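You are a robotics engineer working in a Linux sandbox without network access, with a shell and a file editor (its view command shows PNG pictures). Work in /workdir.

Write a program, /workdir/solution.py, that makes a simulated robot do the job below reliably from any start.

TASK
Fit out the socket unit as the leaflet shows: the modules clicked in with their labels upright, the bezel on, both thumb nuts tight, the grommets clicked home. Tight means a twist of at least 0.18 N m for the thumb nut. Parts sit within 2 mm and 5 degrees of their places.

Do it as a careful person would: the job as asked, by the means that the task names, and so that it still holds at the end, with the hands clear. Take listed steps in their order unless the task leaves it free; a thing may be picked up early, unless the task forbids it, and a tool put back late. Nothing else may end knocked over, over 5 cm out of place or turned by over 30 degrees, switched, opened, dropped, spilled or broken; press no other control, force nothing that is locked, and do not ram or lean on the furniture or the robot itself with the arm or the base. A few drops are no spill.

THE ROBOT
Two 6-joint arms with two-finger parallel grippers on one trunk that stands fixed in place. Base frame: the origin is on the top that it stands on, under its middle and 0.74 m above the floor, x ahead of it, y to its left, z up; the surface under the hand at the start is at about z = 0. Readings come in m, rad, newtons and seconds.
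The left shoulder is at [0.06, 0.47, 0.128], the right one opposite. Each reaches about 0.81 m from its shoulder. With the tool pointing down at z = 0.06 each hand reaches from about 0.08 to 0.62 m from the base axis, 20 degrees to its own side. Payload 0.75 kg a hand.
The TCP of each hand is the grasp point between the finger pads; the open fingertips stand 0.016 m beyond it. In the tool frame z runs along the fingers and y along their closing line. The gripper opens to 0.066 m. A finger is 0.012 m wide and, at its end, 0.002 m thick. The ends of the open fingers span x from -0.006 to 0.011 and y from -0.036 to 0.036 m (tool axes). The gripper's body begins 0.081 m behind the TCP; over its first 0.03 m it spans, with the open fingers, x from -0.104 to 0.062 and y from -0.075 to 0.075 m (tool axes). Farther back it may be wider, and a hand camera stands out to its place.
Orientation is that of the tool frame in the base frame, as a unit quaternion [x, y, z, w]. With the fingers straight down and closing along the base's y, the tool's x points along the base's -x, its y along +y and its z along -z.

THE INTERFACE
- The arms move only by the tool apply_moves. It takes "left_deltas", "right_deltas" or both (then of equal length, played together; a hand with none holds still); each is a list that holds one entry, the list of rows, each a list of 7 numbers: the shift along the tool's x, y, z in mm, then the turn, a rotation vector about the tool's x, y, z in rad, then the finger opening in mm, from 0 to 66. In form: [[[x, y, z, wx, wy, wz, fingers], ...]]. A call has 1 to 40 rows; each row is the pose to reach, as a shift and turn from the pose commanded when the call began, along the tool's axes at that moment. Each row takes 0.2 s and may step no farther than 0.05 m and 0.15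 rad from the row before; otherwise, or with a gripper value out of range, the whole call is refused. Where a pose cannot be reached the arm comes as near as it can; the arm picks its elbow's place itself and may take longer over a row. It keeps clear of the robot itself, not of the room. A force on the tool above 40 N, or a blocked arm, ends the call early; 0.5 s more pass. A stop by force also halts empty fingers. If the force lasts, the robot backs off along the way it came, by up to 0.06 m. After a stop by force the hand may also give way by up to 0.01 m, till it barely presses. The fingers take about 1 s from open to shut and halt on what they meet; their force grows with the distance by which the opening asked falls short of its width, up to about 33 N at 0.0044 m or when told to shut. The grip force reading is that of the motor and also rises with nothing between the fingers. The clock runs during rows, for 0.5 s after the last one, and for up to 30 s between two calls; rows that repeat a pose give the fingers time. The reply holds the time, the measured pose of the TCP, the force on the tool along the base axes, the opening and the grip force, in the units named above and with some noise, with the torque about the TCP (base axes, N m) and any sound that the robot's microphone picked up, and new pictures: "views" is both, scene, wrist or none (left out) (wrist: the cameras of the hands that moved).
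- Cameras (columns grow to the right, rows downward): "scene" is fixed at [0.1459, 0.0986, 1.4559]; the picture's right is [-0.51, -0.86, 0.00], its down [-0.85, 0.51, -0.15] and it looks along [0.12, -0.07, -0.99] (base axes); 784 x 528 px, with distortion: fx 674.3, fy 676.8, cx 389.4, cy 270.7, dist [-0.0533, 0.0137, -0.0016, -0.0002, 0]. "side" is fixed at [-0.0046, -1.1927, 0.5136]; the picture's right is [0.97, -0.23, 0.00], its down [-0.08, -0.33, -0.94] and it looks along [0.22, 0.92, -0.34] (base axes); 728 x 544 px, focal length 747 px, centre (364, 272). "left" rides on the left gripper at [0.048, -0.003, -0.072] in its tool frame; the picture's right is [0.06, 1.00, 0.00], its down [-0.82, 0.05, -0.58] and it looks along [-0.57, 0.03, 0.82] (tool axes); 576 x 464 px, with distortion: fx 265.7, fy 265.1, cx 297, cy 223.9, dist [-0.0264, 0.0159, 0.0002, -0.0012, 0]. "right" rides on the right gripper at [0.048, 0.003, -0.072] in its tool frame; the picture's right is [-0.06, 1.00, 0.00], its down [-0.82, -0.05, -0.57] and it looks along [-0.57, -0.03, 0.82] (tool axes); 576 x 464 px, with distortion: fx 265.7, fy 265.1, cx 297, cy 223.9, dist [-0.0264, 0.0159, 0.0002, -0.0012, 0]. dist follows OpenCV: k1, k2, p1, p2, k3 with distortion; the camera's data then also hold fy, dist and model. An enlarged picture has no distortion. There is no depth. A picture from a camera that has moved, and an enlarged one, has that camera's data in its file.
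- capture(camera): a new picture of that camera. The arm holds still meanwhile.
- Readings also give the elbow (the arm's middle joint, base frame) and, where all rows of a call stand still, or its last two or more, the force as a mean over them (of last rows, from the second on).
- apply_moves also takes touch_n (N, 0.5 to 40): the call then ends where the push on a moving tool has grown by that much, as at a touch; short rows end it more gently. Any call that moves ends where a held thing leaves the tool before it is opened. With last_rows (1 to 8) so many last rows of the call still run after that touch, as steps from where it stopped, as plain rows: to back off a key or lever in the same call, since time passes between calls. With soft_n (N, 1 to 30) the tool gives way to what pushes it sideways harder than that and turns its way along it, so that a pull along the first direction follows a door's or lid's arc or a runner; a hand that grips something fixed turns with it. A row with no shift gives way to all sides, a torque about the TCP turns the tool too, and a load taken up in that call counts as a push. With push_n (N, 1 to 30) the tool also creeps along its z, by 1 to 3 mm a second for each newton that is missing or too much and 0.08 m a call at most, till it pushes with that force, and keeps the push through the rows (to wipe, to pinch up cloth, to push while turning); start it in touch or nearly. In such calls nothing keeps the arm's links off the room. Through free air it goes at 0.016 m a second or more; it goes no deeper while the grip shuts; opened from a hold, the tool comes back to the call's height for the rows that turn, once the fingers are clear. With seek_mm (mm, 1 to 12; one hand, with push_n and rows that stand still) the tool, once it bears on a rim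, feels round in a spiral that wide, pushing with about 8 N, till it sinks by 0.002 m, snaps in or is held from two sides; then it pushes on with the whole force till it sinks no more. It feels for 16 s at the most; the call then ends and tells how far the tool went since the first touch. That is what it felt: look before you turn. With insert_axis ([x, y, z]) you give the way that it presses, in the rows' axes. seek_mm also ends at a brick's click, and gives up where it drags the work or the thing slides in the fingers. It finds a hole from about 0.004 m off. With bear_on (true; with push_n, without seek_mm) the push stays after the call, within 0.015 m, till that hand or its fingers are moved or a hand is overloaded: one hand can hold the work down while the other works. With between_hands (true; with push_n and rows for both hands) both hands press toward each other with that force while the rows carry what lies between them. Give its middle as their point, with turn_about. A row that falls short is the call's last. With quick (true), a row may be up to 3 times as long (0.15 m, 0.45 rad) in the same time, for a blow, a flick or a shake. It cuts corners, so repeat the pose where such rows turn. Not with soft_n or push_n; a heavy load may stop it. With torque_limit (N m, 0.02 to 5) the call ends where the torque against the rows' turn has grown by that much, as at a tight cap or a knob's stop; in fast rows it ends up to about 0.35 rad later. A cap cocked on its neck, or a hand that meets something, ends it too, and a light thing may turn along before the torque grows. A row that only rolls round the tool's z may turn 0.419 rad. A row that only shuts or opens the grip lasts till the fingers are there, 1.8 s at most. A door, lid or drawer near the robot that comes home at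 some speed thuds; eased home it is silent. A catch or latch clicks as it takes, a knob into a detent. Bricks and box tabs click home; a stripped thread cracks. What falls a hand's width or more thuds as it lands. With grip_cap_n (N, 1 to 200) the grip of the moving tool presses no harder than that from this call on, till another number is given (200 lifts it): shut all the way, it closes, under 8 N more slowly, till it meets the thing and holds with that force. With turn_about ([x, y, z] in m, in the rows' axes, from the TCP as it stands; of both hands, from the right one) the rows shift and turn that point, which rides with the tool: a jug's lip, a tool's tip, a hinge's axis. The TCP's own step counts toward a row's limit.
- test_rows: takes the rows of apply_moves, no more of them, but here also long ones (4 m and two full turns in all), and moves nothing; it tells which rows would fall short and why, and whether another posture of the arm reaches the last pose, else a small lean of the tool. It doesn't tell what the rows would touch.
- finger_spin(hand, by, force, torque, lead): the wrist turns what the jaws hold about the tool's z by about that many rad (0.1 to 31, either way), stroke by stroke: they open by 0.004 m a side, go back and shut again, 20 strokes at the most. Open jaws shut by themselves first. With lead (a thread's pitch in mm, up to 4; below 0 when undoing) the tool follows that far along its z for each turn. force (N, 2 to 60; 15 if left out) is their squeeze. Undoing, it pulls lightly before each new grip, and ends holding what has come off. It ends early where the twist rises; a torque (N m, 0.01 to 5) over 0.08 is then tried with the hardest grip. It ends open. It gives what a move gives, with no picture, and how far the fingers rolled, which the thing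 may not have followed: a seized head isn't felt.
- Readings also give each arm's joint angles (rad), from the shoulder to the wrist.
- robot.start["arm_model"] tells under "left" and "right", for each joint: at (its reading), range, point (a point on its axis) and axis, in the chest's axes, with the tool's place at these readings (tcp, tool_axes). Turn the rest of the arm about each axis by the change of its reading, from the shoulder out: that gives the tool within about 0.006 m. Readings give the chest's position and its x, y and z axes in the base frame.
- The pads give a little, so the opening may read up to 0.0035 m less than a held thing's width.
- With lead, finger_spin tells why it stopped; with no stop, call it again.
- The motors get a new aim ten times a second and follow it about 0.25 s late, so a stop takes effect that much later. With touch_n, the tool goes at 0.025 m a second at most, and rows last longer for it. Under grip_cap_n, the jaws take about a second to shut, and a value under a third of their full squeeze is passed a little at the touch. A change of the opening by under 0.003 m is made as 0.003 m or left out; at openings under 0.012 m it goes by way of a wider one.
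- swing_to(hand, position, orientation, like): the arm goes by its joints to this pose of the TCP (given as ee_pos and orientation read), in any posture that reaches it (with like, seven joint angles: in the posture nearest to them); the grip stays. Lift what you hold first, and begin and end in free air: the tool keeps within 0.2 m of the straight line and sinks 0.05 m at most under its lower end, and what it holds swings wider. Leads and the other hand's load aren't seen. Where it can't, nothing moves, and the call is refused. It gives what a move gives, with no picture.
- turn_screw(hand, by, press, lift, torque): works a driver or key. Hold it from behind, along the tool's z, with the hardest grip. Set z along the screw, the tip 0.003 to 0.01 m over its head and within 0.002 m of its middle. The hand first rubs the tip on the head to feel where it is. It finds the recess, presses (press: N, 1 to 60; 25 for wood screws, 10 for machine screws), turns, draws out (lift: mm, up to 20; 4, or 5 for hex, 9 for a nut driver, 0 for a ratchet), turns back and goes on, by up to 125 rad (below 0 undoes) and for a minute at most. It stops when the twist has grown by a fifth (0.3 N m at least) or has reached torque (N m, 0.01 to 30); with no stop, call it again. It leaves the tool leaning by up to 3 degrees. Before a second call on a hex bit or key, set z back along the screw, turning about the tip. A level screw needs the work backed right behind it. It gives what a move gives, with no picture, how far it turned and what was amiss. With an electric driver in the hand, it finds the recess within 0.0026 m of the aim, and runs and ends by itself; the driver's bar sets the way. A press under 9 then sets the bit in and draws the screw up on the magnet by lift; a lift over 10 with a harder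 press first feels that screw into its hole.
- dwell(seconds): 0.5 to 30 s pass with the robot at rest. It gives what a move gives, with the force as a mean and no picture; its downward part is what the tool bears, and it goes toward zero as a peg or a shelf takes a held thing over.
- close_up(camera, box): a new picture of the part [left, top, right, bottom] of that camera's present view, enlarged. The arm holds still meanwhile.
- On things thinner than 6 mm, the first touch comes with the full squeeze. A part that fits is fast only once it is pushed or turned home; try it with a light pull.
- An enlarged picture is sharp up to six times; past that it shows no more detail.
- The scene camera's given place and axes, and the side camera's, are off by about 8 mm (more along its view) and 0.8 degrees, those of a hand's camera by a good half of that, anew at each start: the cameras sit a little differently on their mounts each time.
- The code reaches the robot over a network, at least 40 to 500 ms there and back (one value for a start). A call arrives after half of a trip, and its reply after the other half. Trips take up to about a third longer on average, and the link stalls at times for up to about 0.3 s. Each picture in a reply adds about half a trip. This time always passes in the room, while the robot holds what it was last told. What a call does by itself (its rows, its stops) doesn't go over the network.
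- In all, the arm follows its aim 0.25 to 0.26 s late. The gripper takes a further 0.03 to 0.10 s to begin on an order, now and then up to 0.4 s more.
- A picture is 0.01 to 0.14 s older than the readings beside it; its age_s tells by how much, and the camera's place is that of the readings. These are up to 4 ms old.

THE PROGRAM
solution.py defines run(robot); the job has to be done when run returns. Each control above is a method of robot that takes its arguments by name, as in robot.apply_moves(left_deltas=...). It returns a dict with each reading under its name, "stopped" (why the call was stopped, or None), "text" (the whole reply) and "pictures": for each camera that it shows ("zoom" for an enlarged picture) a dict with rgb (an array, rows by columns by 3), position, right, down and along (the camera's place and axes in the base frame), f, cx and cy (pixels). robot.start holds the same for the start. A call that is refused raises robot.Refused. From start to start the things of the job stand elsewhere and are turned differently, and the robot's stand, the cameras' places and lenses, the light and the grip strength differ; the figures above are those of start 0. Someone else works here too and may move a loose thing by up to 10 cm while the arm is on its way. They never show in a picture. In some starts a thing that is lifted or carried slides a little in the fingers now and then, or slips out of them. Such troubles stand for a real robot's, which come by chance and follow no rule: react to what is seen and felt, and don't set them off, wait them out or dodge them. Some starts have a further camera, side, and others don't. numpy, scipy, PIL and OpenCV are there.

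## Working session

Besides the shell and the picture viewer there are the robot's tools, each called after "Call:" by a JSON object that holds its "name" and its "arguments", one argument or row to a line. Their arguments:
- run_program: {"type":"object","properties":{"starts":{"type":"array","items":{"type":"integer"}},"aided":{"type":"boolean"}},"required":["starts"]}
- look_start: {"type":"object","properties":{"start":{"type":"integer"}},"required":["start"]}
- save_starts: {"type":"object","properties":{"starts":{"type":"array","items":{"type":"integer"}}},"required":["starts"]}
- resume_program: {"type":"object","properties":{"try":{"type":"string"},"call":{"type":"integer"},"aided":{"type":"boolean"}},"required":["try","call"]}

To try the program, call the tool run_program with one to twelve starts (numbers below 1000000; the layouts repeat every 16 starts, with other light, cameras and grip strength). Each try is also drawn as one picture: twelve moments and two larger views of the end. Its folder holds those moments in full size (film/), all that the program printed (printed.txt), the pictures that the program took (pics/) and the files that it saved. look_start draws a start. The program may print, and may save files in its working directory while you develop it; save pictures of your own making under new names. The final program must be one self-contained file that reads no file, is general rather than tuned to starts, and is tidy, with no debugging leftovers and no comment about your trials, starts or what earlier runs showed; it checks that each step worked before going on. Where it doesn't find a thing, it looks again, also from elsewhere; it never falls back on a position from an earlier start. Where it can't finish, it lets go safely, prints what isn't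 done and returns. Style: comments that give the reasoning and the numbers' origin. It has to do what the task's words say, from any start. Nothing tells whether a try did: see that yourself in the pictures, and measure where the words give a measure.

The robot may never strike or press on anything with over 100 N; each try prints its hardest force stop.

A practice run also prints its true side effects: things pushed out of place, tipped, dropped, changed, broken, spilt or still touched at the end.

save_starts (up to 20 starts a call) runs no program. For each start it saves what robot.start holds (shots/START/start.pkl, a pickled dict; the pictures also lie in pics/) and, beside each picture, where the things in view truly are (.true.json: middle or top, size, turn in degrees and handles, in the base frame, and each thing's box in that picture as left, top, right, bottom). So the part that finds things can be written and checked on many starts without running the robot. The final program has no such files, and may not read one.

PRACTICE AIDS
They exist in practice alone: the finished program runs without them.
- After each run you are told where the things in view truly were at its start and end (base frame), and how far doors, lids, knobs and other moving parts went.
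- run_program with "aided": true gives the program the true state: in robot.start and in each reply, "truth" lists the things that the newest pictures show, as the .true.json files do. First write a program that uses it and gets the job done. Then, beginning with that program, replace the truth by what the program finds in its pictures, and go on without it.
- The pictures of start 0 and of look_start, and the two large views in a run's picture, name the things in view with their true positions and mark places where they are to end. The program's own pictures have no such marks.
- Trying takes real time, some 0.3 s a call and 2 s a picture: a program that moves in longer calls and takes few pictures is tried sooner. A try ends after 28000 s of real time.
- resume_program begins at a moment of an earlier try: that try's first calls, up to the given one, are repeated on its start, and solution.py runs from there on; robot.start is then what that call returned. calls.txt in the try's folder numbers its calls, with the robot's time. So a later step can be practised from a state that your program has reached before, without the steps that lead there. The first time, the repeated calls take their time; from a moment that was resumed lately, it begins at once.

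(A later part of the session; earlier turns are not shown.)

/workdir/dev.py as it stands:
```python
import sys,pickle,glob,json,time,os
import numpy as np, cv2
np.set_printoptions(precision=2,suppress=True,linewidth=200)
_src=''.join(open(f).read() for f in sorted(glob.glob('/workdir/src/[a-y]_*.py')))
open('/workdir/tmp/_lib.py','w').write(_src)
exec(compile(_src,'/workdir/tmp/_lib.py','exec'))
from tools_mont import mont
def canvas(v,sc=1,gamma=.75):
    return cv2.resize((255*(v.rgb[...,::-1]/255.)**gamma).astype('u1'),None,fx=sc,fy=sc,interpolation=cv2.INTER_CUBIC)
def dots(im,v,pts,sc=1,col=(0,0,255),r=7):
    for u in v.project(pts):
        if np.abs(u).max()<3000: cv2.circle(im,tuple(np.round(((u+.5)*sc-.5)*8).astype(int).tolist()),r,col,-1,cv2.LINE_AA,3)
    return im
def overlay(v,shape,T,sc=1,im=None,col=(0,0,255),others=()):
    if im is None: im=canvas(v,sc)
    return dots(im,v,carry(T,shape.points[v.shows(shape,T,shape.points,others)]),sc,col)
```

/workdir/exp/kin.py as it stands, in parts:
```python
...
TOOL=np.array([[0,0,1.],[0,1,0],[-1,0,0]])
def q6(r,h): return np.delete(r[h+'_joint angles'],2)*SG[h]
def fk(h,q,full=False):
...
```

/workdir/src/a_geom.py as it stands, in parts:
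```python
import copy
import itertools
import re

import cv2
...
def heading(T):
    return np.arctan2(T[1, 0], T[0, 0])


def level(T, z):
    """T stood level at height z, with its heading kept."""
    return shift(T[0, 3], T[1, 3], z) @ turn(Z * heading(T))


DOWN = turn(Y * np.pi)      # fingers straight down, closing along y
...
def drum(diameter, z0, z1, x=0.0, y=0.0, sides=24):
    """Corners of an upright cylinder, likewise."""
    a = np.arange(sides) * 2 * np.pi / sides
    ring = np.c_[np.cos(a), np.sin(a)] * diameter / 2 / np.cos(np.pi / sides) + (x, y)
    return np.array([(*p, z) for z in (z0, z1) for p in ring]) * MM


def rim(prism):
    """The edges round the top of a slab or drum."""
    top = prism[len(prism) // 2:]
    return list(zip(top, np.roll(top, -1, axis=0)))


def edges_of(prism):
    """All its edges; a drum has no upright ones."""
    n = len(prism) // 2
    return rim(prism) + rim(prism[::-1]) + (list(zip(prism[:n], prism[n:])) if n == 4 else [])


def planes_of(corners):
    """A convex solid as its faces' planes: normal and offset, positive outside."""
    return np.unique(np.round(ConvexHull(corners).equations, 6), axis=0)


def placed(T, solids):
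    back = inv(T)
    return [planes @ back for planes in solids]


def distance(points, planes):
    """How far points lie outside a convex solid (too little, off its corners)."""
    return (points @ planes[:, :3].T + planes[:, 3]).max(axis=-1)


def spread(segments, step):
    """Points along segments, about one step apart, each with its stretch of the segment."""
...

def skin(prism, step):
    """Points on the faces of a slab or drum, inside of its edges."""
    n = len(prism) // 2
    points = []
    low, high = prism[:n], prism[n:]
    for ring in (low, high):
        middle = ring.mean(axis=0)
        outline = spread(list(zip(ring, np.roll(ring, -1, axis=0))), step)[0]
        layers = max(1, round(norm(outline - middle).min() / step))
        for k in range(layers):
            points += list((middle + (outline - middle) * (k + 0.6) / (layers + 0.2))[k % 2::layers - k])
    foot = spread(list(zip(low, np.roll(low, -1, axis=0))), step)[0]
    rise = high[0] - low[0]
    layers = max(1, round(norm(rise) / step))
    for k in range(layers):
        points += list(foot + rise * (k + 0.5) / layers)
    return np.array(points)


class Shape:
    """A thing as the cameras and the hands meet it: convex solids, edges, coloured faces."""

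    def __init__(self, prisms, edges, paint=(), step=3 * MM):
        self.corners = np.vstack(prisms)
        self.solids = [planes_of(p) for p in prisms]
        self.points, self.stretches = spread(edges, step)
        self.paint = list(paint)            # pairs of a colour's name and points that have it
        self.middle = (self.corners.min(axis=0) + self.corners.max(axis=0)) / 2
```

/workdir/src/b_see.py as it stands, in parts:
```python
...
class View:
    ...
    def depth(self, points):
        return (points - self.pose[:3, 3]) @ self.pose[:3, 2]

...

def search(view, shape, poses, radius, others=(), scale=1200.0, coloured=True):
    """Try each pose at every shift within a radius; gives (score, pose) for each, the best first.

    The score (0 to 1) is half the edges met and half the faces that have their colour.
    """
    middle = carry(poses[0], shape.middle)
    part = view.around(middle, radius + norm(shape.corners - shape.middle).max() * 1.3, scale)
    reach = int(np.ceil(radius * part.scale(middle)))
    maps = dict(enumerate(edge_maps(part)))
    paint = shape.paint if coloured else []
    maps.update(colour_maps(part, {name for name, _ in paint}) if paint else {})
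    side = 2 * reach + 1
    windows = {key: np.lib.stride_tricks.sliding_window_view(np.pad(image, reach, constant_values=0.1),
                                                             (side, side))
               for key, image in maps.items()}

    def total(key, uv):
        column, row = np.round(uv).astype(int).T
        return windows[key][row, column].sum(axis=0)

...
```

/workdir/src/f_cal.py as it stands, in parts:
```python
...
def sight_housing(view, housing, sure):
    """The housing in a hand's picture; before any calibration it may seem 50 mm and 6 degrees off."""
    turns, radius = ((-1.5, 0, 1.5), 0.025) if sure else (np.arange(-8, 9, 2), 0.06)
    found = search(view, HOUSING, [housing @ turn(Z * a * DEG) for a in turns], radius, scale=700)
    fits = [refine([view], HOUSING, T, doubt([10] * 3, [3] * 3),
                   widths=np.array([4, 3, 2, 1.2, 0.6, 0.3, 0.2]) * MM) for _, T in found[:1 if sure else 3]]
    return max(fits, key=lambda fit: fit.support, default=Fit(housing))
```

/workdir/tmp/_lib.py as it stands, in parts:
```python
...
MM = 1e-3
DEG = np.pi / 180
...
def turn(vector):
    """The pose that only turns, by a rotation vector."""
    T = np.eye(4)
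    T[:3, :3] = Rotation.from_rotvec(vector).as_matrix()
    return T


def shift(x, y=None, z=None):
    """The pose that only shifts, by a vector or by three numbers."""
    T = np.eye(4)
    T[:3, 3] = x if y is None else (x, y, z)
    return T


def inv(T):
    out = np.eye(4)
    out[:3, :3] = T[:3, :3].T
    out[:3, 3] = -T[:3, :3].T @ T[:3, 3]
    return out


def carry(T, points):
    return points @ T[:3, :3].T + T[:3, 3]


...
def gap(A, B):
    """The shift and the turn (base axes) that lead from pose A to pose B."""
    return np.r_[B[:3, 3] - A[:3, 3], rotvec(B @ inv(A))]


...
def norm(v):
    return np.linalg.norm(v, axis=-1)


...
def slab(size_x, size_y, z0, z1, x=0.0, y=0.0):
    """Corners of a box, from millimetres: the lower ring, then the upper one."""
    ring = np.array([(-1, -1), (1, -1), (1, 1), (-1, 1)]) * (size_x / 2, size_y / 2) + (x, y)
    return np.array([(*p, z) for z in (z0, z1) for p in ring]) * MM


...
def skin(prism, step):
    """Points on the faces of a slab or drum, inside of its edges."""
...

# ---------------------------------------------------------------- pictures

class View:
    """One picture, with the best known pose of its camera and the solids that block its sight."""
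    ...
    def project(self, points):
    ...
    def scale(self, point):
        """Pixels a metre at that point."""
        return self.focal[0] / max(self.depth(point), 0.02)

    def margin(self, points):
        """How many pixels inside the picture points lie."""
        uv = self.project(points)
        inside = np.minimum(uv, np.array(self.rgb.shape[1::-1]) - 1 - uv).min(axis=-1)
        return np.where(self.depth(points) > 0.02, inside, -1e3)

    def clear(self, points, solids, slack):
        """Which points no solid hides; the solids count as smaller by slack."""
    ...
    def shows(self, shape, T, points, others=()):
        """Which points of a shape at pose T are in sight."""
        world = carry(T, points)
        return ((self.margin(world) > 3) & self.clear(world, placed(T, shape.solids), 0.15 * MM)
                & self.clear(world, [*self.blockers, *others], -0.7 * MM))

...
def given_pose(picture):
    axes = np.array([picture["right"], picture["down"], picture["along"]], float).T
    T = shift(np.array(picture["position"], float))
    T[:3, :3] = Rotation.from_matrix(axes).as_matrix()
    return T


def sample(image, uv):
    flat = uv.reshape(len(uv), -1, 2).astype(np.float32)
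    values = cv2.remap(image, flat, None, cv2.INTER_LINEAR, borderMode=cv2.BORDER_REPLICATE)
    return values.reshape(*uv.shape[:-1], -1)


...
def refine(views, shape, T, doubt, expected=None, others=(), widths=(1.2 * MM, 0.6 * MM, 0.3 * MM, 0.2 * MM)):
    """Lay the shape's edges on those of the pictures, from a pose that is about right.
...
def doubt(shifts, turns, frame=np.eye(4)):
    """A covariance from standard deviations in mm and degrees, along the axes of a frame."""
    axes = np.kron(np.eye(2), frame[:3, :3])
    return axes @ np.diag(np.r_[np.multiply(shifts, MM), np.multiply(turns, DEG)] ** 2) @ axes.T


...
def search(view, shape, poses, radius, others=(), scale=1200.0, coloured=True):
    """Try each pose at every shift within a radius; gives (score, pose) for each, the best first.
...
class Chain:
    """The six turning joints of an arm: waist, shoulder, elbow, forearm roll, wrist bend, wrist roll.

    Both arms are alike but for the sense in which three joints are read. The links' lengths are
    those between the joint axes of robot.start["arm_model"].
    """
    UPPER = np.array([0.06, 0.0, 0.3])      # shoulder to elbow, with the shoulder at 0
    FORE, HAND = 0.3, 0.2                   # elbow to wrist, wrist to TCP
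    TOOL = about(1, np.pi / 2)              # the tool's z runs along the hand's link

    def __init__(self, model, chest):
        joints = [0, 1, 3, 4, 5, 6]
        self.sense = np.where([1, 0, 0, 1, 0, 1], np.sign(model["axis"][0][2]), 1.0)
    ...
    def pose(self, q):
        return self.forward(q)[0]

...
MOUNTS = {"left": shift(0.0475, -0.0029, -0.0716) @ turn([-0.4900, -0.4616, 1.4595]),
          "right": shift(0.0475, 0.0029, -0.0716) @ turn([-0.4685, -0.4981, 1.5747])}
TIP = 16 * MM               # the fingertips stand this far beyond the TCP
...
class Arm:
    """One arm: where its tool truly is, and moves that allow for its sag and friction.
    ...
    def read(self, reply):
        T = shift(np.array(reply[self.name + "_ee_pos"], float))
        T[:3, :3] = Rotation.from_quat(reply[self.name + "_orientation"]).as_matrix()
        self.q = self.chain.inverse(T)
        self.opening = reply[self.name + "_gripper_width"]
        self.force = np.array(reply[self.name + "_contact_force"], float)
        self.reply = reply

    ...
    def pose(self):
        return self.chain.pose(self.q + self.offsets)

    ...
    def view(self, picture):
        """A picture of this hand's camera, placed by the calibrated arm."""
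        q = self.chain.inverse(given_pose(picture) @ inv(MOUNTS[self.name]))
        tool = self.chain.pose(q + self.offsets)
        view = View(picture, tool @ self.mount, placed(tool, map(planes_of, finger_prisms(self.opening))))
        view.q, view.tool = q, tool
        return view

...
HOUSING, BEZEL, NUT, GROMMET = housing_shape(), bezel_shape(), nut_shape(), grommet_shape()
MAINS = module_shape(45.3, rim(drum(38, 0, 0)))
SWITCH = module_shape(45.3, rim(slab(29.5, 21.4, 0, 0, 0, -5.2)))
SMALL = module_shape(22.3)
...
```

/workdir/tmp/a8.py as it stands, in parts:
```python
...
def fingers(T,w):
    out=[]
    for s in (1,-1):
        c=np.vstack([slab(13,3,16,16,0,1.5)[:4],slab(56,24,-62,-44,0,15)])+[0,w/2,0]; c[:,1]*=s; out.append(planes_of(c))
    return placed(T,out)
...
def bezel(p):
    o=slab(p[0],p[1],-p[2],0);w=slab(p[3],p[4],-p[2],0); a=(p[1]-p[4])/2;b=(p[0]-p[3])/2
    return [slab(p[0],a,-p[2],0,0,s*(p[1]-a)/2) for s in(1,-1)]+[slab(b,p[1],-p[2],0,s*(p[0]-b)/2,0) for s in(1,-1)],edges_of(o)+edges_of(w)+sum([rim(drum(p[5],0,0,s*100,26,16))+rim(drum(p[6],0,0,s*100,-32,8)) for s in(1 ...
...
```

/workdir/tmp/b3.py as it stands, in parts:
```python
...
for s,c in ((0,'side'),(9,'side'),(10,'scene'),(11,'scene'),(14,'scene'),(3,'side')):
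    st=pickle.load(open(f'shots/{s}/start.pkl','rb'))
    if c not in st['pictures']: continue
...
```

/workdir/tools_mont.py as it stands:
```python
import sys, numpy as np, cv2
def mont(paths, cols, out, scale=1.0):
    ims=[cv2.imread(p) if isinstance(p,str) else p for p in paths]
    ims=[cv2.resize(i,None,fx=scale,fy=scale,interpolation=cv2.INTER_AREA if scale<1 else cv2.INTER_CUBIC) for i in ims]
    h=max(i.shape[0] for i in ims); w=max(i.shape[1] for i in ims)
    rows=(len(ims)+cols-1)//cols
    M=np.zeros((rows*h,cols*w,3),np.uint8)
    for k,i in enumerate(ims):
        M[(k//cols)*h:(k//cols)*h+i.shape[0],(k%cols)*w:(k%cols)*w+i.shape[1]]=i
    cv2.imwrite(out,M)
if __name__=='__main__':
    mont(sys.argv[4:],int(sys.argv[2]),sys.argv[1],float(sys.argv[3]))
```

View /workdir/tmp/m1.png

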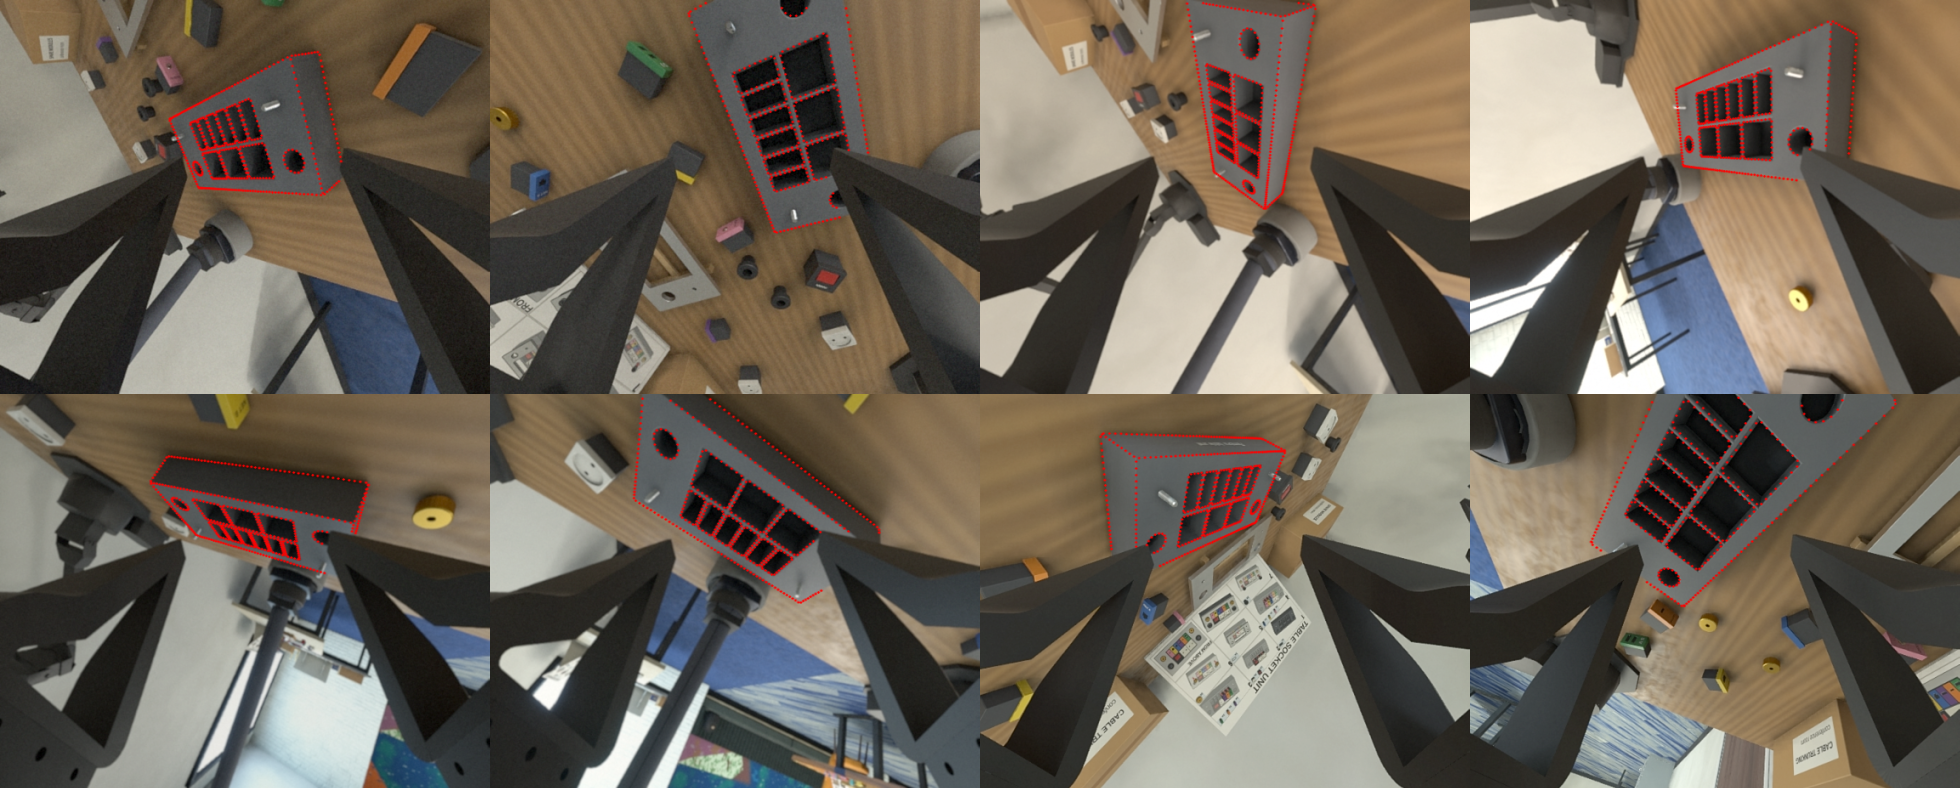

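```bash
cd /workdir && cat > tmp/b8.py <<'E'
exec(open('dev.py').read())
class R: pass
for s in range(0,16,2):
    r=R(); r.start=pickle.load(open(f'shots/{s}/start.pkl','rb'))
    for n in('left','right'):
        a=Arm(r,n); p=r.start['pictures'][n]; M=inv(a.pose)@given_pose(p)
        print(s,n,gap(MOUNTS[n],M)*1000,p['f'],p['cx'],(np.delete(r.start[n+'_joint angles'],2)*a.chain.sense-a.q)*1000)
print(repr(p['position'].tolist()),p['right'].tolist()); print(r.start['arm_model']['right'])
E
timeout 550 python tmp/b8.py
```

```text
0 left [ 0.21  0.07 -0.16  0.73  0.16 -1.69] 265.7 297.0 [ 0.79  1.68 -1.23 -1.83 -0.66 -0.2 ]
0 right [-0.49 -0.22  0.02  0.3   0.19 -2.57] 265.7 297.0 [-0.96  1.25 -0.26  2.22  1.21 -1.91]
2 left [ 0.    0.07  0.33 -0.54 -1.92 -1.29] 265.7 297.0 [-1.76  0.46 -0.29  1.97 -2.38 -0.77]
2 right [ 0.64  0.72 -0.17  0.09 -0.21  0.11] 265.7 297.0 [-0.72  2.45 -1.41  0.29  1.61 -0.32]
4 left [ 0.11  0.02 -0.06 -0.37 -1.32  0.21] 265.7 297.0 [-1.38  0.82 -1.67  1.06 -0.84 -0.1 ]
4 right [ 0.66  0.08 -0.16  0.74  0.49 -0.63] 265.7 297.0 [ 0.54  0.88  0.65  1.25 -1.23 -0.66]
6 left [-0.55 -0.17  0.02 -0.44 -0.34  0.44] 265.7 297.0 [ 0.69  3.85 -1.47 -1.67  0.41 -0.3 ]
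6 right [-0.82  0.64 -0.18 -0.34  0.14  0.07] 265.7 297.0 [ 0.28  3.51 -3.07  1.02  2.58 -1.97]
8 left [ 0.01 -0.18  0.14 -1.17  2.34  0.34] 265.7 297.0 [ 1.08  3.94 -3.09 -0.65  1.48  2.14]
8 right [-0.21 -0.48  0.02  0.44  0.54  0.12] 265.7 297.0 [ 0.13  1.5  -0.56 -1.05  0.47  0.47]
10 left [-0.11 -0.48  0.12 -0.81  0.92  1.23] 265.7 297.0 [-0.48  2.57 -1.04 -0.3  -1.33  0.46]
10 right [-0.64  0.23  0.23 -1.74  0.18  2.97] 265.7 297.0 [ 0.37 -0.76  1.3  -0.04 -1.43  0.01]
12 left [-0.2   0.02  0.12 -0.88 -0.44 -1.66] 265.7 297.0 [ 0.23  1.7  -3.35 -0.01  1.85 -0.77]
12 right [-0.1   0.86 -0.05 -1.01 -0.1   0.59] 265.7 297.0 [ 1.04  0.89 -0.86  0.21  0.93  1.11]
14 left [-0.15  0.09  0.04 -2.17 -0.85  0.23] 265.7 297.0 [-0.69  2.72 -3.5   1.92  1.89  0.42]
14 right [ 0.5   0.27 -0.06  0.08  0.94  0.31] 265.7 297.0 [-1.26  0.98 -0.34  1.    0.76 -0.56]
[0.2899, -0.0954, 0.2983] [0.0544, 0.9985, -0.011]
{'at': [0.92764, 0.38903, 0.0, 1.03865, 0.00297, 1.72945, 0.92136], 'range': [[-3.05433, 3.05433], [-1.81514, 1.22173], [0.0, 0.0], [0.03491, 3.10669], [-3.05433, 3.05433], [-1.8326, 2.19911], [-3.05433, 3.05433]], 'point': [[0.06, -0.47, -0.048], [0.06, -0.47, 0.0], [0.06, -0.47, 0.0], [0.1613, -0.3349, 0.255], [0.28, -0.1765, 0.2836], [0.3394, -0.0973, 0.2978], [0.3382, -0.0984, 0.1931]], 'axis': [[0.0, 0.0, 1.0], [-0.8002, 0.5998, 0.0], [0.0, 0.0, 0.0], [-0.8002, 0.5998, 0.0], [0.5936, 0.792, 0.1426], [-0.8004, 0.5994, 0.003], [-0.0117, -0.0106, -0.9999]], 'slides': [False, False, False, False, False, False, False], 'tcp': [0.3371, -0.0994, 0.0981], 'tool_axes': [[-0.9999, -0.0058, 0.0109], [-0.0059, 0.9999, -0.0105], [-0.0109, -0.0106, -0.9999]]}
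```

```bash
cd /workdir && cat > tmp/b9.py <<'E'
exec(open('dev.py').read())
ims=[]
for s in range(16,24):
    D=pickle.load(open(f'runs/006_start{s}/D.pkl','rb')); ims.append(D['scene']['rgb'][...,::-1].copy())
D=pickle.load(open(f'runs/006_start21/D.pkl','rb'))
ims+= [D['tiles'][k]['rgb'][...,::-1].copy() for k in (5,6,9,10)]
print([round(t['f']) for t in D['tiles']],D['scene']['f'])
mont(ims,4,'tmp/m1.png',.62)
E
timeout 550 python tmp/b9.py
```

```text
[1882, 1866, 1826, 1767, 2119, 2089, 2031, 1949, 2366, 2321, 2247, 2157] 563.0
```

View /workdir/tmp/m1.png

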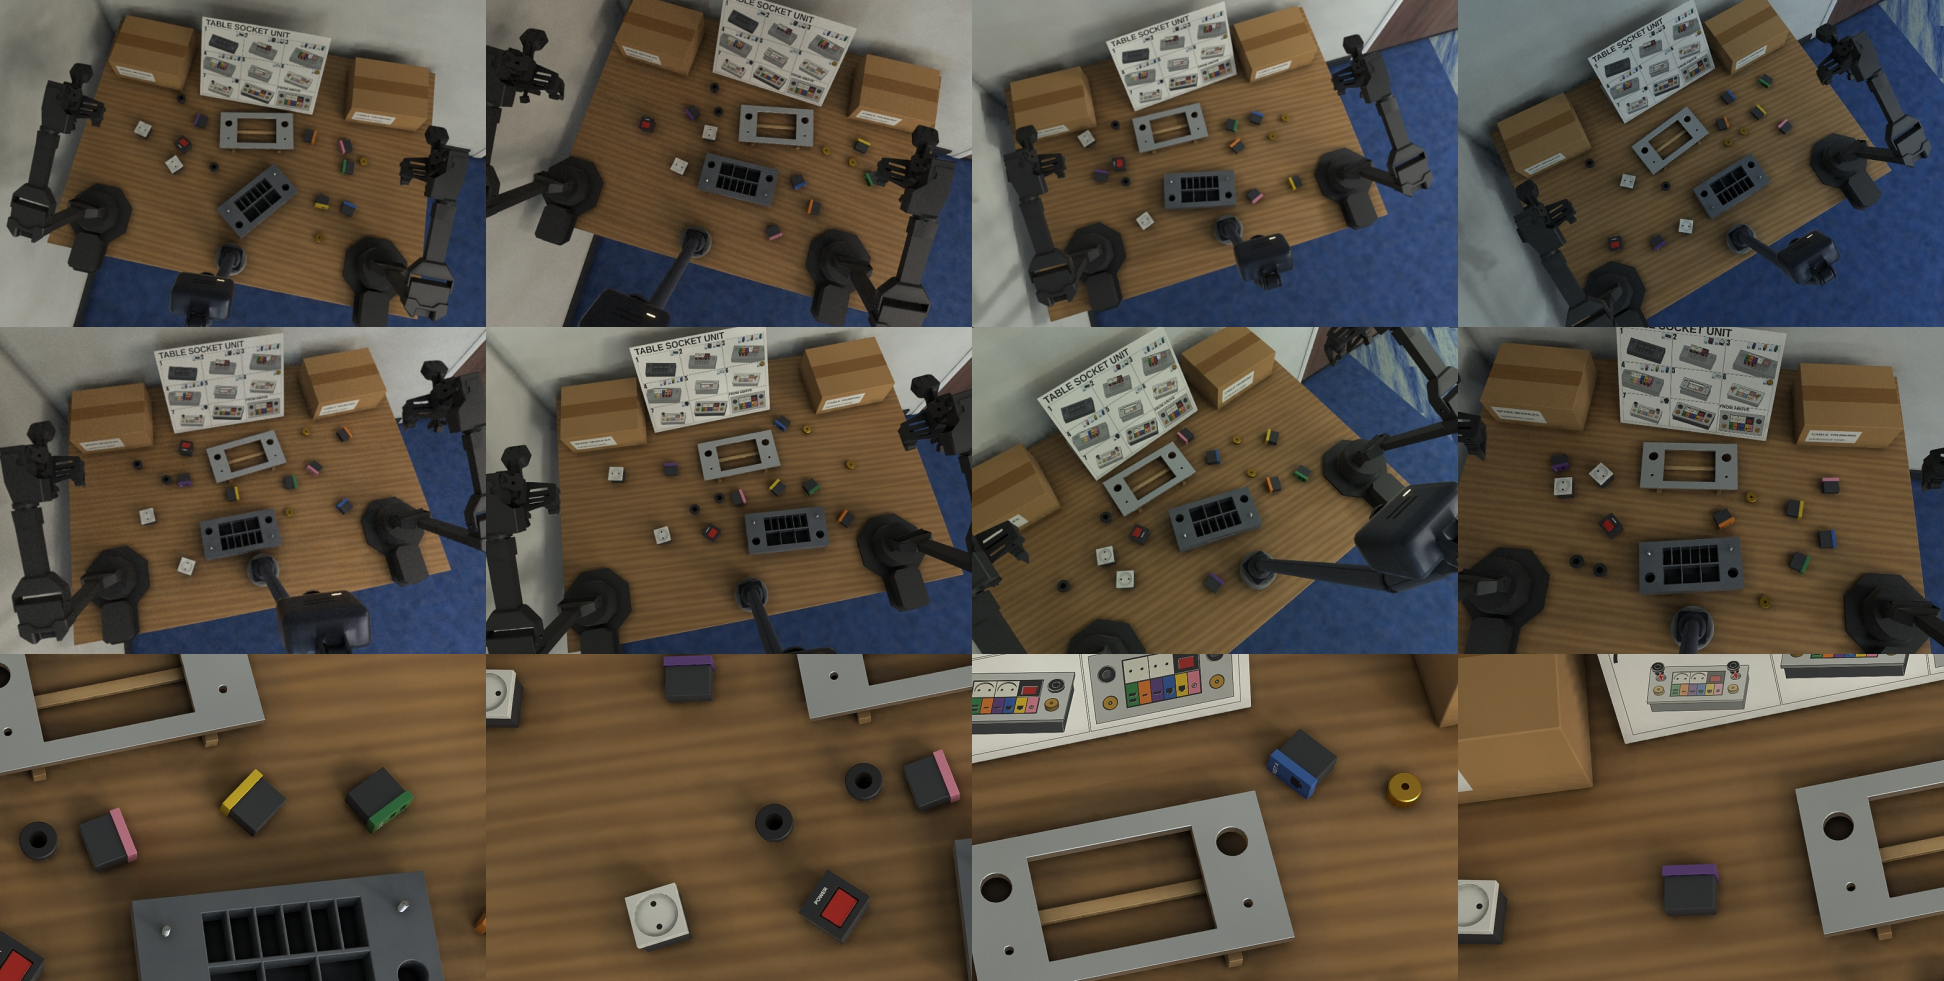

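```bash
cd /workdir && cat > tmp/c1.py <<'E'
exec(open('dev.py').read())
class R: pass
ALL=pickle.load(open('tmp/all6.pkl','rb'))
names={'charging':'green','laptop':'orange','video':'purple','audio':'pink'}
ST={}
def note(k,v,pts,ref):
    if len(pts)<3: return
    c=np.median(sample(v.rgb.astype('f4'),v.project(pts))[:,0],axis=0); L=np.log(c+12); ST.setdefault(k,[]).append((L[0]-L[1],L[2]-L[1],L.mean(),*ref))
for s in range(16,24):
    D=pickle.load(open(f'runs/006_start{s}/D.pkl','rb')); r=R(); r.start=pickle.load(open(f'shots/{s%16}/start.pkl','rb'))
    Ht,H,A=ALL[s]; arms={n:Arm(r,n) for n in A}
    for n in A: arms[n].offsets,arms[n].mount=A[n][:2]
    tiles=[View(p) for p in D['tiles']]; wide=View(D['scene'])
    f=refine([wide],HOUSING,search(wide,HOUSING,[Ht@turn(Z*a*DEG) for a in(-2,0,2)],.04,scale=600)[0][1],doubt([10,10,.1],[.1,.1,2]),widths=np.array([4,2,1])*MM)
    for v in tiles+[wide]: v.pose=Ht@inv(f.pose)@v.pose
    hp=carry(Ht,np.array([(x,y,0) for x in(-115,-80,80,115) for y in(-50,-10,0,50)])*MM)
    for cam,views in [('scene',tiles)]+[(n,[arms[n].view(p) for m,p in D['cal'] if m==n]) for n in A]:
        c=np.median([np.median(sample(v.rgb.astype('f4'),v.project(hp))[:,0],axis=0) for v in ([wide] if cam=='scene' else views)],axis=0); L=np.log(c+12); ref=(L[0]-L[1],L[2]-L[1],L.mean()); cam=cam=='scene'
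        for t in D['truth']:
            n=t['name'].split()[0]; c=np.array(t['centre']); Y_=turn(Z*t['yaw']*DEG)
            if t['tilt']>45: sh=SMALL; T=shift(c)@Y_@turn(Y*87*DEG)@shift(0,0,.0195); Ts=[shift(c)@turn(Z*a*DEG)@turn(Y*87*DEG)@shift(0,0,.0195) for a in range(0,360,10)]
            elif n in('mains','switch','thumb','cable'): sh={'mains':MAINS,'switch':SWITCH,'thumb':NUT,'cable':GROMMET}[n]; Ts=[shift(*c[:2],t['foot_top_z'][1])@Y_]
            elif t['name']=='bezel': sh=BEZEL; Ts=[shift(*c[:2],.023)@Y_]
            else: continue
            V=[v for v in views if v.margin(c)>45 and v.clear(c[None],v.blockers,-.02)[0] and v.pose[2,3]>.6*norm(v.pose[:3,3]-c)]
            if not V: continue
            v=max(V,key=lambda v:v.margin(c) if cam else v.scale(c)); res=search(v,sh,Ts,.012)
            if not res or res[0][0]<.45: continue
            T=res[0][1]
            if sh is SMALL:
                P=skin(slab(22.3,44.8,-7.5,-1.5),3*MM); P=P[(P[:,2]<-1.6*MM)&(P[:,2]>-7.4*MM)]; P=carry(T,P[v.shows(sh,T,P)])
                if n=='network' and len(P): col=np.median(sample(v.rgb,v.project(P))[:,0],axis=0); n='blue' if col[2]>col[0] else 'yellow'
                note((names.get(n,n),cam),v,P,ref); P=skin(slab(19,41.5,-38.8,-9),5*MM); note(('body',cam),v,carry(T,P[v.shows(sh,T,P)]),ref)
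            else:
                P={'switch':[(x,y,0) for x in(-8,0,8) for y in(-10,-5,0)],'bezel':[(x,y,0) for x in(-120,-80,80,120) for y in(-55,0,55)]}.get(n,[(11*np.cos(a),11*np.sin(a),0) for a in range(12)])
                note((n,cam),v,carry(T,np.array(P)*MM),ref)
            note(('wood',cam),v,c*(1,1,0)+np.array([(.05*np.cos(a),.05*np.sin(a),0) for a in range(20)]),ref)
for k in sorted(ST):
    a=np.array(ST[k]); d=a[:,:3]-a[:,3:]
    print(k,len(a),'raw',a[:,:3].mean(0),a[:,:3].std(0),' balanced',d.mean(0),d.std(0))
a=np.array(ST['wood',True]); print(a[:,3:].mean(0),a[:,3:].std(0)); a=np.array(ST['wood',False]); print(a[:,3:].mean(0),a[:,3:].std(0))
E
timeout 550 python tmp/c1.py
```

```text
Traceback (most recent call last):
  File "/workdir/tmp/c1.py", line 18, in <module>
    c=np.median([np.median(sample(v.rgb.astype('f4'),v.project(hp))[:,0],axis=0) for v in ([wide] if cam=='scene' else views)],axis=0); L=np.log(c+12); ref=(L[0]-L[1],L[2]-L[1],L.mean()); cam=cam=='scene'
                                                                                                                                                             ~^^^
IndexError: invalid index to scalar variable.
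```

```bash
cd /workdir && sed -i 's/)\[:,0\],axis=0)/),axis=0)/g' tmp/c1.py && timeout 550 python tmp/c1.py
```

```text
('bezel', True) 8 raw [-0.04 -0.03  4.86] [0.03 0.03 0.08]  balanced [ 0.02 -0.06  0.52] [0.   0.01 0.04]
('blue', False) 2 raw [-0.28  0.39  4.38] [0.1  0.03 0.09]  balanced [-0.27  0.38  0.11] [0.1  0.04 0.08]
('blue', True) 8 raw [-0.45  0.47  4.49] [0.03 0.03 0.1 ]  balanced [-0.39  0.44  0.15] [0.03 0.02 0.06]
('body', False) 18 raw [ 0.03 -0.04  4.01] [0.05 0.03 0.27]  balanced [ 0.05 -0.05 -0.36] [0.04 0.03 0.25]
('body', True) 48 raw [-0.02 -0.01  4.03] [0.03 0.02 0.12]  balanced [ 0.03 -0.04 -0.32] [0.02 0.02 0.09]
('cable', False) 6 raw [ 0.   -0.04  3.78] [0.03 0.02 0.09]  balanced [ 0.02 -0.04 -0.64] [0.02 0.02 0.05]
('cable', True) 16 raw [-0.03 -0.01  3.76] [0.03 0.03 0.08]  balanced [ 0.03 -0.04 -0.58] [0.01 0.01 0.06]
('green', False) 4 raw [-0.51 -0.44  4.33] [0.04 0.04 0.1 ]  balanced [-0.48 -0.45 -0.07] [0.06 0.03 0.15]
('green', True) 8 raw [-0.65 -0.46  4.4 ] [0.03 0.02 0.08]  balanced [-0.59 -0.49  0.06] [0.01 0.01 0.05]
('mains', False) 5 raw [ 0.02 -0.08  5.11] [0.03 0.03 0.08]  balanced [ 0.04 -0.08  0.63] [0.01 0.01 0.05]
('mains', True) 16 raw [-0.01 -0.06  5.1 ] [0.03 0.03 0.07]  balanced [ 0.05 -0.09  0.76] [0.01 0.01 0.06]
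('orange', False) 5 raw [ 0.44 -0.55  4.58] [0.05 0.04 0.16]  balanced [ 0.46 -0.56  0.23] [0.03 0.05 0.13]
('orange', True) 8 raw [ 0.49 -0.77  4.59] [0.03 0.03 0.09]  balanced [ 0.54 -0.8   0.25] [0.01 0.02 0.04]
('pink', False) 6 raw [0.37 0.07 5.01] [0.04 0.02 0.15]  balanced [0.38 0.06 0.59] [0.05 0.02 0.06]
('pink', True) 8 raw [0.42 0.13 4.93] [0.03 0.03 0.07]  balanced [0.48 0.1  0.58] [0.01 0.01 0.06]
('purple', True) 8 raw [0.26 0.49 4.39] [0.03 0.03 0.09]  balanced [0.32 0.46 0.05] [0.01 0.02 0.05]
('switch', False) 1 raw [ 1.2  -0.18  4.11] [0. 0. 0.]  balanced [ 1.21 -0.16 -0.42] [0. 0. 0.]
('switch', True) 8 raw [ 1.09 -0.13  4.14] [0.06 0.02 0.09]  balanced [ 1.14 -0.16 -0.2 ] [0.06 0.02 0.06]
('thumb', False) 9 raw [ 0.22 -0.82  4.63] [0.03 0.07 0.14]  balanced [ 0.26 -0.81  0.15] [0.02 0.06 0.12]
('thumb', True) 16 raw [ 0.2  -0.97  4.29] [0.03 0.04 0.1 ]  balanced [ 0.26 -1.   -0.06] [0.01 0.02 0.07]
('wood', False) 39 raw [ 0.23 -0.35  4.48] [0.04 0.07 0.2 ]  balanced [ 0.25 -0.35  0.06] [0.02 0.07 0.16]
('wood', True) 112 raw [ 0.23 -0.37  4.41] [0.03 0.03 0.12]  balanced [ 0.28 -0.4   0.07] [0.01 0.02 0.11]
('yellow', False) 1 raw [ 0.17 -1.12  4.57] [0. 0. 0.]  balanced [ 0.19 -1.11  0.23] [0. 0. 0.]
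('yellow', True) 8 raw [ 0.13 -1.19  4.69] [0.03 0.04 0.05]  balanced [ 0.19 -1.22  0.35] [0.01 0.03 0.05]
[-0.06  0.03  4.34] [0.03 0.03 0.05]
[-0.02  0.    4.42] [0.03 0.02 0.13]
```

```bash
cd /workdir && python - <<'E'
s=open('src/b_see.py').read()
s=s.replace('''def search(view, shape''','''# Colours as log(red / green) and log(blue / green), measured on the parts; light hardly changes them.
HUES = {"green": (-0.58, -0.45), "orange": (0.47, -0.70), "purple": (0.26, 0.47), "blue": (-0.38, 0.44),
        "yellow": (0.14, -1.15), "pink": (0.40, 0.10), "red": (1.12, -0.15), "brass": (0.21, -0.92),
        "card": (0.25, -0.45)}


def colour_map(rgb, name):
    """How well each pixel has one of the HUES, or is "grey", or a "dark" or "light" grey (0 to 1)."""
    tones = np.log(rgb.astype(np.float32) + 12)
    a, b = tones[..., 0] - tones[..., 1], tones[..., 2] - tones[..., 1]
    if name in HUES:
        x, y = HUES[name]
        along, across = (a * x + b * y) / (x * x + y * y), (a * y - b * x) / math.hypot(x, y)
        return np.exp(-0.5 * (((along - 1) / 0.22) ** 2 + (across / 0.12) ** 2))
    grey = np.exp(-0.5 * (a * a + (b + 0.02) ** 2) / 0.14 ** 2)
    # The mean tone is about 4.0 on a module's body, 4.35 on the housing and 4.9 on the bezel.
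    side = {"grey": 1, "dark": (4.6 - tones.mean(axis=-1)) / 0.35, "light": (tones.mean(axis=-1) - 4.35) / 0.35}
    return grey * np.clip(side[name], 0, 1)


def search(view, shape''')
s=s.replace('''    maps.update(colour_maps(part, {name for name, _ in paint}) if paint else {})
''','''    maps.update({name: colour_map(cv2.blur(part.rgb, (3, 3)), name) for name, _ in paint})
''')
open('src/b_see.py','w').write(s)
s=open('src/a_geom.py').read()
s=s.replace('import itertools\n','import itertools\nimport math\n')
i=s.index('def skin('); j=s.index('class Shape')
s=s[:i]+'''def skin(corners, step):
    """Points on the faces of a convex solid, about one step apart and clear of its edges."""
    hull, points = ConvexHull(corners), []
    for plane in planes_of(corners):
        face = hull.points[np.abs(hull.points @ plane[:3] + plane[3]) < 1e-5]
        middle = face.mean(axis=0)
        sides = face[1:] - face[0]
        u = sides[norm(sides).argmin()] / norm(sides).min()
        axes = np.array([u, np.cross(plane[:3], u)])
        sizes = np.ptp((face - middle) @ axes.T, axis=0)
        counts = np.maximum(np.round(sizes / step), 1).astype(int)
        grid = itertools.product(*((np.arange(n) + 0.5) / n - 0.5 for n in counts))
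        points += [middle + (np.array(cell) * sizes) @ axes for cell in grid]
    points = np.array(points)
    return points[distance(points, planes_of(corners)) < 1e-5]


def outline(corners, step):
    """Points all over a slab or drum: its corners, its edges and its faces."""
    return np.vstack([corners, spread(edges_of(corners), step)[0], skin(corners, 1.5 * step)])


'''+s[j:]
open('src/a_geom.py','w').write(s)
E
cat > src/e_parts.py <<'E'


# ---------------------------------------------------------------- the parts (as measured, in mm)

HOUSING_TOP, CAP, MODULE_HEIGHT = 45 * MM, 9 * MM, 39 * MM
BIG_BAYS = [(x, 23.5) for x in (-46, 0, 46)]
SMALL_BAYS = [(23 * (k - 2.5), -23.5) for k in range(6)]
STUDS = [(-100, -32), (100, -32)]
CABLE_HOLES = [(-100, 26), (100, 26)]


class Grasp:
    """The tool's pose in a part's frame, and the width between the fingers.

    The fingers close along the part's y turned by yaw, lean about that line, and have the middle
    of their tips at the anchor. Flipped, the hand is turned half round.
    """

    def __init__(self, anchor, width, yaw, lean, flip):
        self.width, self.yaw, self.lean, self.flip = width * MM, yaw, lean, flip
        self.pose = (shift(np.multiply(anchor, MM)) @ turn(Z * yaw * DEG) @ turn(Y * lean * DEG) @ DOWN
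                     @ turn(Z * flip * np.pi) @ shift(-Z * TIP))


def grasps_round(widths, depth, height):
    """Grasps from all round a part; widths gives, for each yaw, its width at the top and at the foot."""
    grasps = []
    for yaw, (top, foot) in widths.items():
        for lean, flip in itertools.product((0, 12, 22, 32, 48, 57, 62, 90, 122, 150, 180), (0, 1)):
            # The lower corner of a leaning fingertip, 6 mm from its middle, keeps to the depth.
            z = -depth + 6 * np.sin(lean * DEG) if lean < 40 else -min(depth - 1, height / 2)
            anchor, width = ((0, 0, z), top) if lean < 110 else ((0, 0, min(10 - height, -height / 3)), foot)
            grasps += [Grasp(anchor, width, yaw, side * lean, flip) for side in (1, -1)[:1 + (0 < lean < 180)]]
    return grasps


class Kind:
    """A shape with its telling colour, the ways it can rest on the table and the ways to hold it.

    rests are poses over the table's origin, upright first. After a turn about its z by the
    period (degrees) its outline is the same, and after one by each of `same` the whole part is.
    """

    def __init__(self, shape, colour, tips=(), period=360, same=(0,), grasps=(), lift=0.0):
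        self.shape, self.colour, self.period, self.grasps = shape, colour, period, list(grasps)
        self.same = [turn(Z * angle * DEG) for angle in same]
        self.rests = []
        for vector in ((0, 0, 0), *tips):
            R = turn(np.multiply(vector, DEG))
            x, y, _ = carry(R, shape.middle)
            self.rests.append(shift(-x, -y, lift - carry(R, shape.corners)[:, 2].min()) @ R)

    def headings(self, rest, step):
        """That rest at all headings that look different."""
        span = self.period if abs(rest[2, 2]) > 0.9 else 360
        return [turn(Z * angle * DEG) @ rest for angle in np.arange(0, span, step)]


def housing_shape(filled=()):
    """Its origin is the middle of its top, and y points to the big bays; filled bays have no mouth."""
    box = slab(250, 124, -45, 0)
    edges = edges_of(box)
    for place in CABLE_HOLES:
        edges += rim(drum(24.5, 0, -0.7, *place, sides=16))
    for place in BIG_BAYS + SMALL_BAYS:
        if place not in filled:
            edges += rim(slab(42.5 if place in BIG_BAYS else 19.5, 41.5, 0, -0.7, *place))
    ends = np.array([(x, y, 0) for x in (-119, -80, 80, 119) for y in (-54, -18, 2, 54)]) * MM
    holes = np.array([(x, y + 4 * k, 0) for x, y in CABLE_HOLES for k in (-1, 0, 1)]) * MM
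    shape = Shape([box], edges, [("grey", ends), ("dark", holes)], step=5 * MM)
    shape.solids = [planes_of(slab(250, 124, -45, -2))]     # so as not to hide the bevelled mouths
    return shape


def module_kind(width, colour, marks=(), face=(), same=(0,)):
    """A cap on a body that is 3.3 mm narrower; the origin is the middle of the face."""
    cap, body = slab(width, 44.8, -8.9, 0), slab(width - 3.3, 41.5, -39, -8.9)
    paint = [("dark" if face else colour, skin(cap, 5 * MM)), ("dark", skin(body, 9 * MM)), *face]
    shape = Shape([cap, body], edges_of(cap) + edges_of(body)[4:] + list(marks), paint)
    # Lying on a side, it rests on the cap's edge and the body's foot, 3 degrees from level.
    return Kind(shape, colour, [(0, 87, 0), (87, 0, 0), (180, 0, 0)], 180, same,
                grasps_round({0: (44.8, 41.5), 90: (width, width - 3.3)}, 8, 39))


def nut_kind():
    body, top = drum(28, -12.2, -1.5), drum(26.2, -14, 0)
    shape = Shape([np.vstack([body, top])], edges_of(body) + rim(top) + rim(drum(6.4, 0, 0, sides=10)),
                  [("brass", skin(body, 5 * MM) * (1, 1, 1.1) + Z * 1.7 * MM)])
    return Kind(shape, "brass", [(0, 90, 0)], 1, range(0, 360, 30),
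                grasps_round({yaw: (28, 28) for yaw in range(0, 180, 30)}, 10, 14))


def grommet_kind():
    flange, top, stem = drum(33.9, -8.2, -1.3), drum(32.2, -1, 0), drum(23.3, -28, -8.2)
    edges = edges_of(flange) + rim(top) + rim(drum(15.5, 0, 0, sides=12)) + rim(drum(23.3, 0, -27))
    shape = Shape([np.vstack([flange, top[24:]]), stem], edges,
                  [("dark", np.vstack([skin(drum(33.9, -8.2, 0), 6 * MM), skin(stem, 8 * MM)]))])
    return Kind(shape, "dark", [(0, 75, 0), (180, 0, 0)], 1, range(0, 360, 30),
                grasps_round({yaw: (33.9, 23.3) for yaw in range(0, 180, 30)}, 8, 28))


def bezel_kind():
    rails = ([slab(260, 21, -8, 0, 0, side * 57.5) for side in (-1, 1)]
             + [slab(60.5, 136, -8, 0, side * 99.75, 0) for side in (-1, 1)])
    edges = edges_of(slab(260, 136, -8, 0)) + edges_of(slab(139, 93.8, -8, 0))
    for hole, stud in zip(CABLE_HOLES, STUDS):
        edges += rim(drum(24.9, 0, 0, *hole, sides=16)) + rim(drum(7, 0, 0, *stud, sides=8))
    # The mirror images of the cable holes are solid, which tells its two ends apart.
    spots = [(x, y, 0) for x in (-121, -80, -40, 0, 40, 80, 121) for y in (-57, 57)]
    spots += [(x + k, -22, 0) for x, _ in CABLE_HOLES for k in (-7, 0, 7)]
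    shape = Shape(rails, edges, [("light", np.array(spots) * MM)], step=5 * MM)
    # Only the long rails (21 mm) can be held. Its rest is 14 mm high, and its lowest millimetre is bevelled.
    grasps = [Grasp((x, side * 57.5, -7 + 6 * np.sin(abs(lean) * DEG)), 21, 0, lean, flip)
              for x in (0, -20, 20) for side in (-1, 1) for lean in (0, -12, 12, -22, 22, -32, 32) for flip in (0, 1)]
    return Kind(shape, "light", grasps=grasps, lift=15 * MM)


def leaflet_shape():
    """A 420 x 297 mm sheet that leans back on a stand; the origin is under the middle of its lower edge."""
    lean = shift(0, 0, LEAFLET_FOOT) @ turn(X * LEAFLET_SLOPE)
    sheet = carry(lean, slab(420, 297, -2, 0, 0, 148.5))
    border = carry(lean, np.array([(x, y, 0) for x in np.linspace(-206, 206, 9) for y in (4, 293)]) * MM)
    return Shape([np.vstack([sheet, sheet * (1, 1, 0)])], rim(sheet), [("light", border)], step=8 * MM)


def carton_shape():
    box = slab(260, 200, -110, 0)
    return Shape([box], edges_of(box) + rim(slab(260, 50, 0, 0))[::2], [("card", skin(box, 40 * MM))], step=8 * MM)


LEAFLET_FOOT, LEAFLET_SLOPE = 8 * MM, 60 * DEG
HOUSING, BEZEL = Kind(housing_shape(), "grey"), bezel_kind()
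NUT, GROMMET = nut_kind(), grommet_kind()
LEAFLET, CARTON = Kind(leaflet_shape(), "light"), Kind(carton_shape(), "card", period=180)
MAINS = module_kind(45.3, "light", rim(drum(38, 0, 0)), same=(0, 180))
SWITCH = module_kind(45.3, "red", rim(slab(29.5, 21.4, 0, 0, 0, -5.2)),
                     [("red", np.array([(x, y, 0) for x in (-10, -3, 3, 10) for y in (-12, -8, -3, 2)]) * MM)])
SWITCH.period = 360


class Thing:
    """One thing of the job: where it is known to be, and where it belongs in the housing's frame."""

    def __init__(self, name, kind, place=None, top=0.0):
        self.name, self.kind, self.shape, self.place = name, kind, kind.shape, place
        self.seat = None if place is None else shift(*np.multiply(place, MM), top)
        self.pose = None            # None while it has to be looked for
        self.fitted = False

    def solids(self):
        return placed(self.pose, self.shape.solids)

    def middle(self):
        return carry(self.pose, self.shape.middle)


def parts_list():
    """The parts in the order of the leaflet's steps; every label is to be on the side of the big bays."""
    small = [("charging", "green"), ("laptop", "orange"), ("video", "purple"),
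             ("blue network", "blue"), ("yellow network", "yellow"), ("audio", "pink")]
    return ([Thing("first mains module", MAINS, BIG_BAYS[0], CAP),
             Thing("second mains module", MAINS, BIG_BAYS[1], CAP),
             Thing("switch module", SWITCH, BIG_BAYS[2], CAP)]
            + [Thing(name + " module", module_kind(22.3, colour), bay, CAP)
               for (name, colour), bay in zip(small, SMALL_BAYS)]
            + [Thing("bezel", BEZEL, (0, 0), 9 * MM)]
            + [Thing(name + " thumb nut", NUT, stud, 23 * MM) for name, stud in zip(("first", "second"), STUDS)]
            + [Thing(name + " grommet", GROMMET, hole, 17 * MM)
               for name, hole in zip(("first", "second"), CABLE_HOLES)])
E
cat > tmp/c2.py <<'E'
exec(open('dev.py').read())
ims=[]
for s in range(16,24):
    D=pickle.load(open(f'runs/006_start{s}/D.pkl','rb')); wide=View(D['scene']); im=canvas(wide); t0=time.time(); o=[]
    for k,c,rad,step in ((HOUSING,(.25,0),.35,5),(BEZEL,(.3,0),.35,5),(LEAFLET,(.6,0),.3,4),(CARTON,(.67,.4),.22,4),(CARTON,(.67,-.4),.22,4)):
        P=[shift(*c,0)@T for T in k.headings(k.rests[0],step)]
        if k is LEAFLET: P=[T for T in P if T[0,1]>.8]
        r=search(wide,k.shape,P,rad,scale=300)
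        b=[]
        for sc,T in r[:4]:
            sc2,T=search(wide,k.shape,[T@turn(Z*a*DEG) for a in (-4,-2,0,2,4)],.025,scale=600)[0]
            b.append((sc2,T))
        sc,T=max(b,key=lambda x:x[0]); f=refine([wide],k.shape,T,doubt([10,10,8],[1,1,2]),widths=np.array([4,3,2,1])*MM)
        o.append('%.2f %.2f %.2f (%.3f %.3f %.0f)'%(r[0][0],sc,f.support,*f.pose[:2,3],heading(f.pose)/DEG)); overlay(wide,k.shape,f.pose,im=im)
    print(s,' | '.join(o),round(time.time()-t0,1)); ims.append(im)
mont(ims,3,'tmp/m1.png',.8)
E
sed -i 's/HOUSING, \[housing/HOUSING.shape, [housing/; s/refine(\[view\], HOUSING,/refine([view], HOUSING.shape,/' src/f_cal.py; timeout 550 python tmp/c2.py
```

```text
16 0.80 0.82 0.66 (0.200 -0.062 140) | 0.87 0.90 0.81 (0.451 -0.013 -80) | 0.85 0.89 0.84 (0.552 0.009 -90) | 0.68 0.67 0.74 (0.677 0.417 87) | 0.71 0.70 0.76 (0.668 -0.448 92) 4.9
17 0.78 0.80 0.69 (0.237 -0.087 -88) | 0.86 0.90 0.82 (0.462 -0.164 -78) | 0.72 0.86 0.85 (0.590 -0.095 -93) | 0.66 0.69 0.70 (0.678 0.330 87) | 0.66 0.66 0.72 (0.679 -0.535 92) 4.6
18 0.77 0.79 0.64 (0.150 0.059 75) | 0.86 0.87 0.80 (0.410 0.094 -94) | 0.89 0.91 0.85 (0.528 -0.006 -86) | 0.62 0.63 0.68 (0.621 0.481 86) | 0.65 0.65 0.65 (0.605 -0.383 91) 4.7
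19 0.68 0.66 0.68 (0.177 -0.078 -88) | 0.67 0.72 0.83 (0.442 0.027 -82) | 0.74 0.90 0.85 (0.603 -0.065 -86) | 0.51 0.50 0.72 (0.681 0.422 87) | 0.49 0.50 0.71 (0.675 -0.444 92) 4.8
20 0.77 0.78 0.67 (0.133 0.049 -89) | 0.83 0.90 0.79 (0.410 -0.022 -83) | 0.84 0.89 0.82 (0.550 0.014 -90) | 0.68 0.67 0.68 (0.632 0.433 88) | 0.67 0.66 0.75 (0.633 -0.432 92) 4.2
21 0.79 0.80 0.73 (0.165 -0.163 85) | 0.75 0.88 0.80 (0.450 -0.065 -89) | 0.76 0.81 0.85 (0.599 -0.002 -88) | 0.69 0.68 0.74 (0.673 0.369 87) | 0.70 0.71 0.78 (0.671 -0.496 92) 4.0
22 0.74 0.77 0.71 (0.187 0.010 -110) | 0.82 0.84 0.76 (0.421 0.088 -93) | 0.85 0.85 0.83 (0.528 0.017 -87) | 0.62 0.65 0.70 (0.629 0.484 86) | 0.70 0.71 0.77 (0.615 -0.383 91) 4.2
23 0.72 0.78 0.74 (0.142 0.024 98) | 0.75 0.85 0.73 (0.415 0.052 -87) | 0.85 0.90 0.85 (0.527 0.054 -94) | 0.64 0.68 0.75 (0.618 0.498 87) | 0.68 0.69 0.74 (0.625 -0.368 93) 4.0
```

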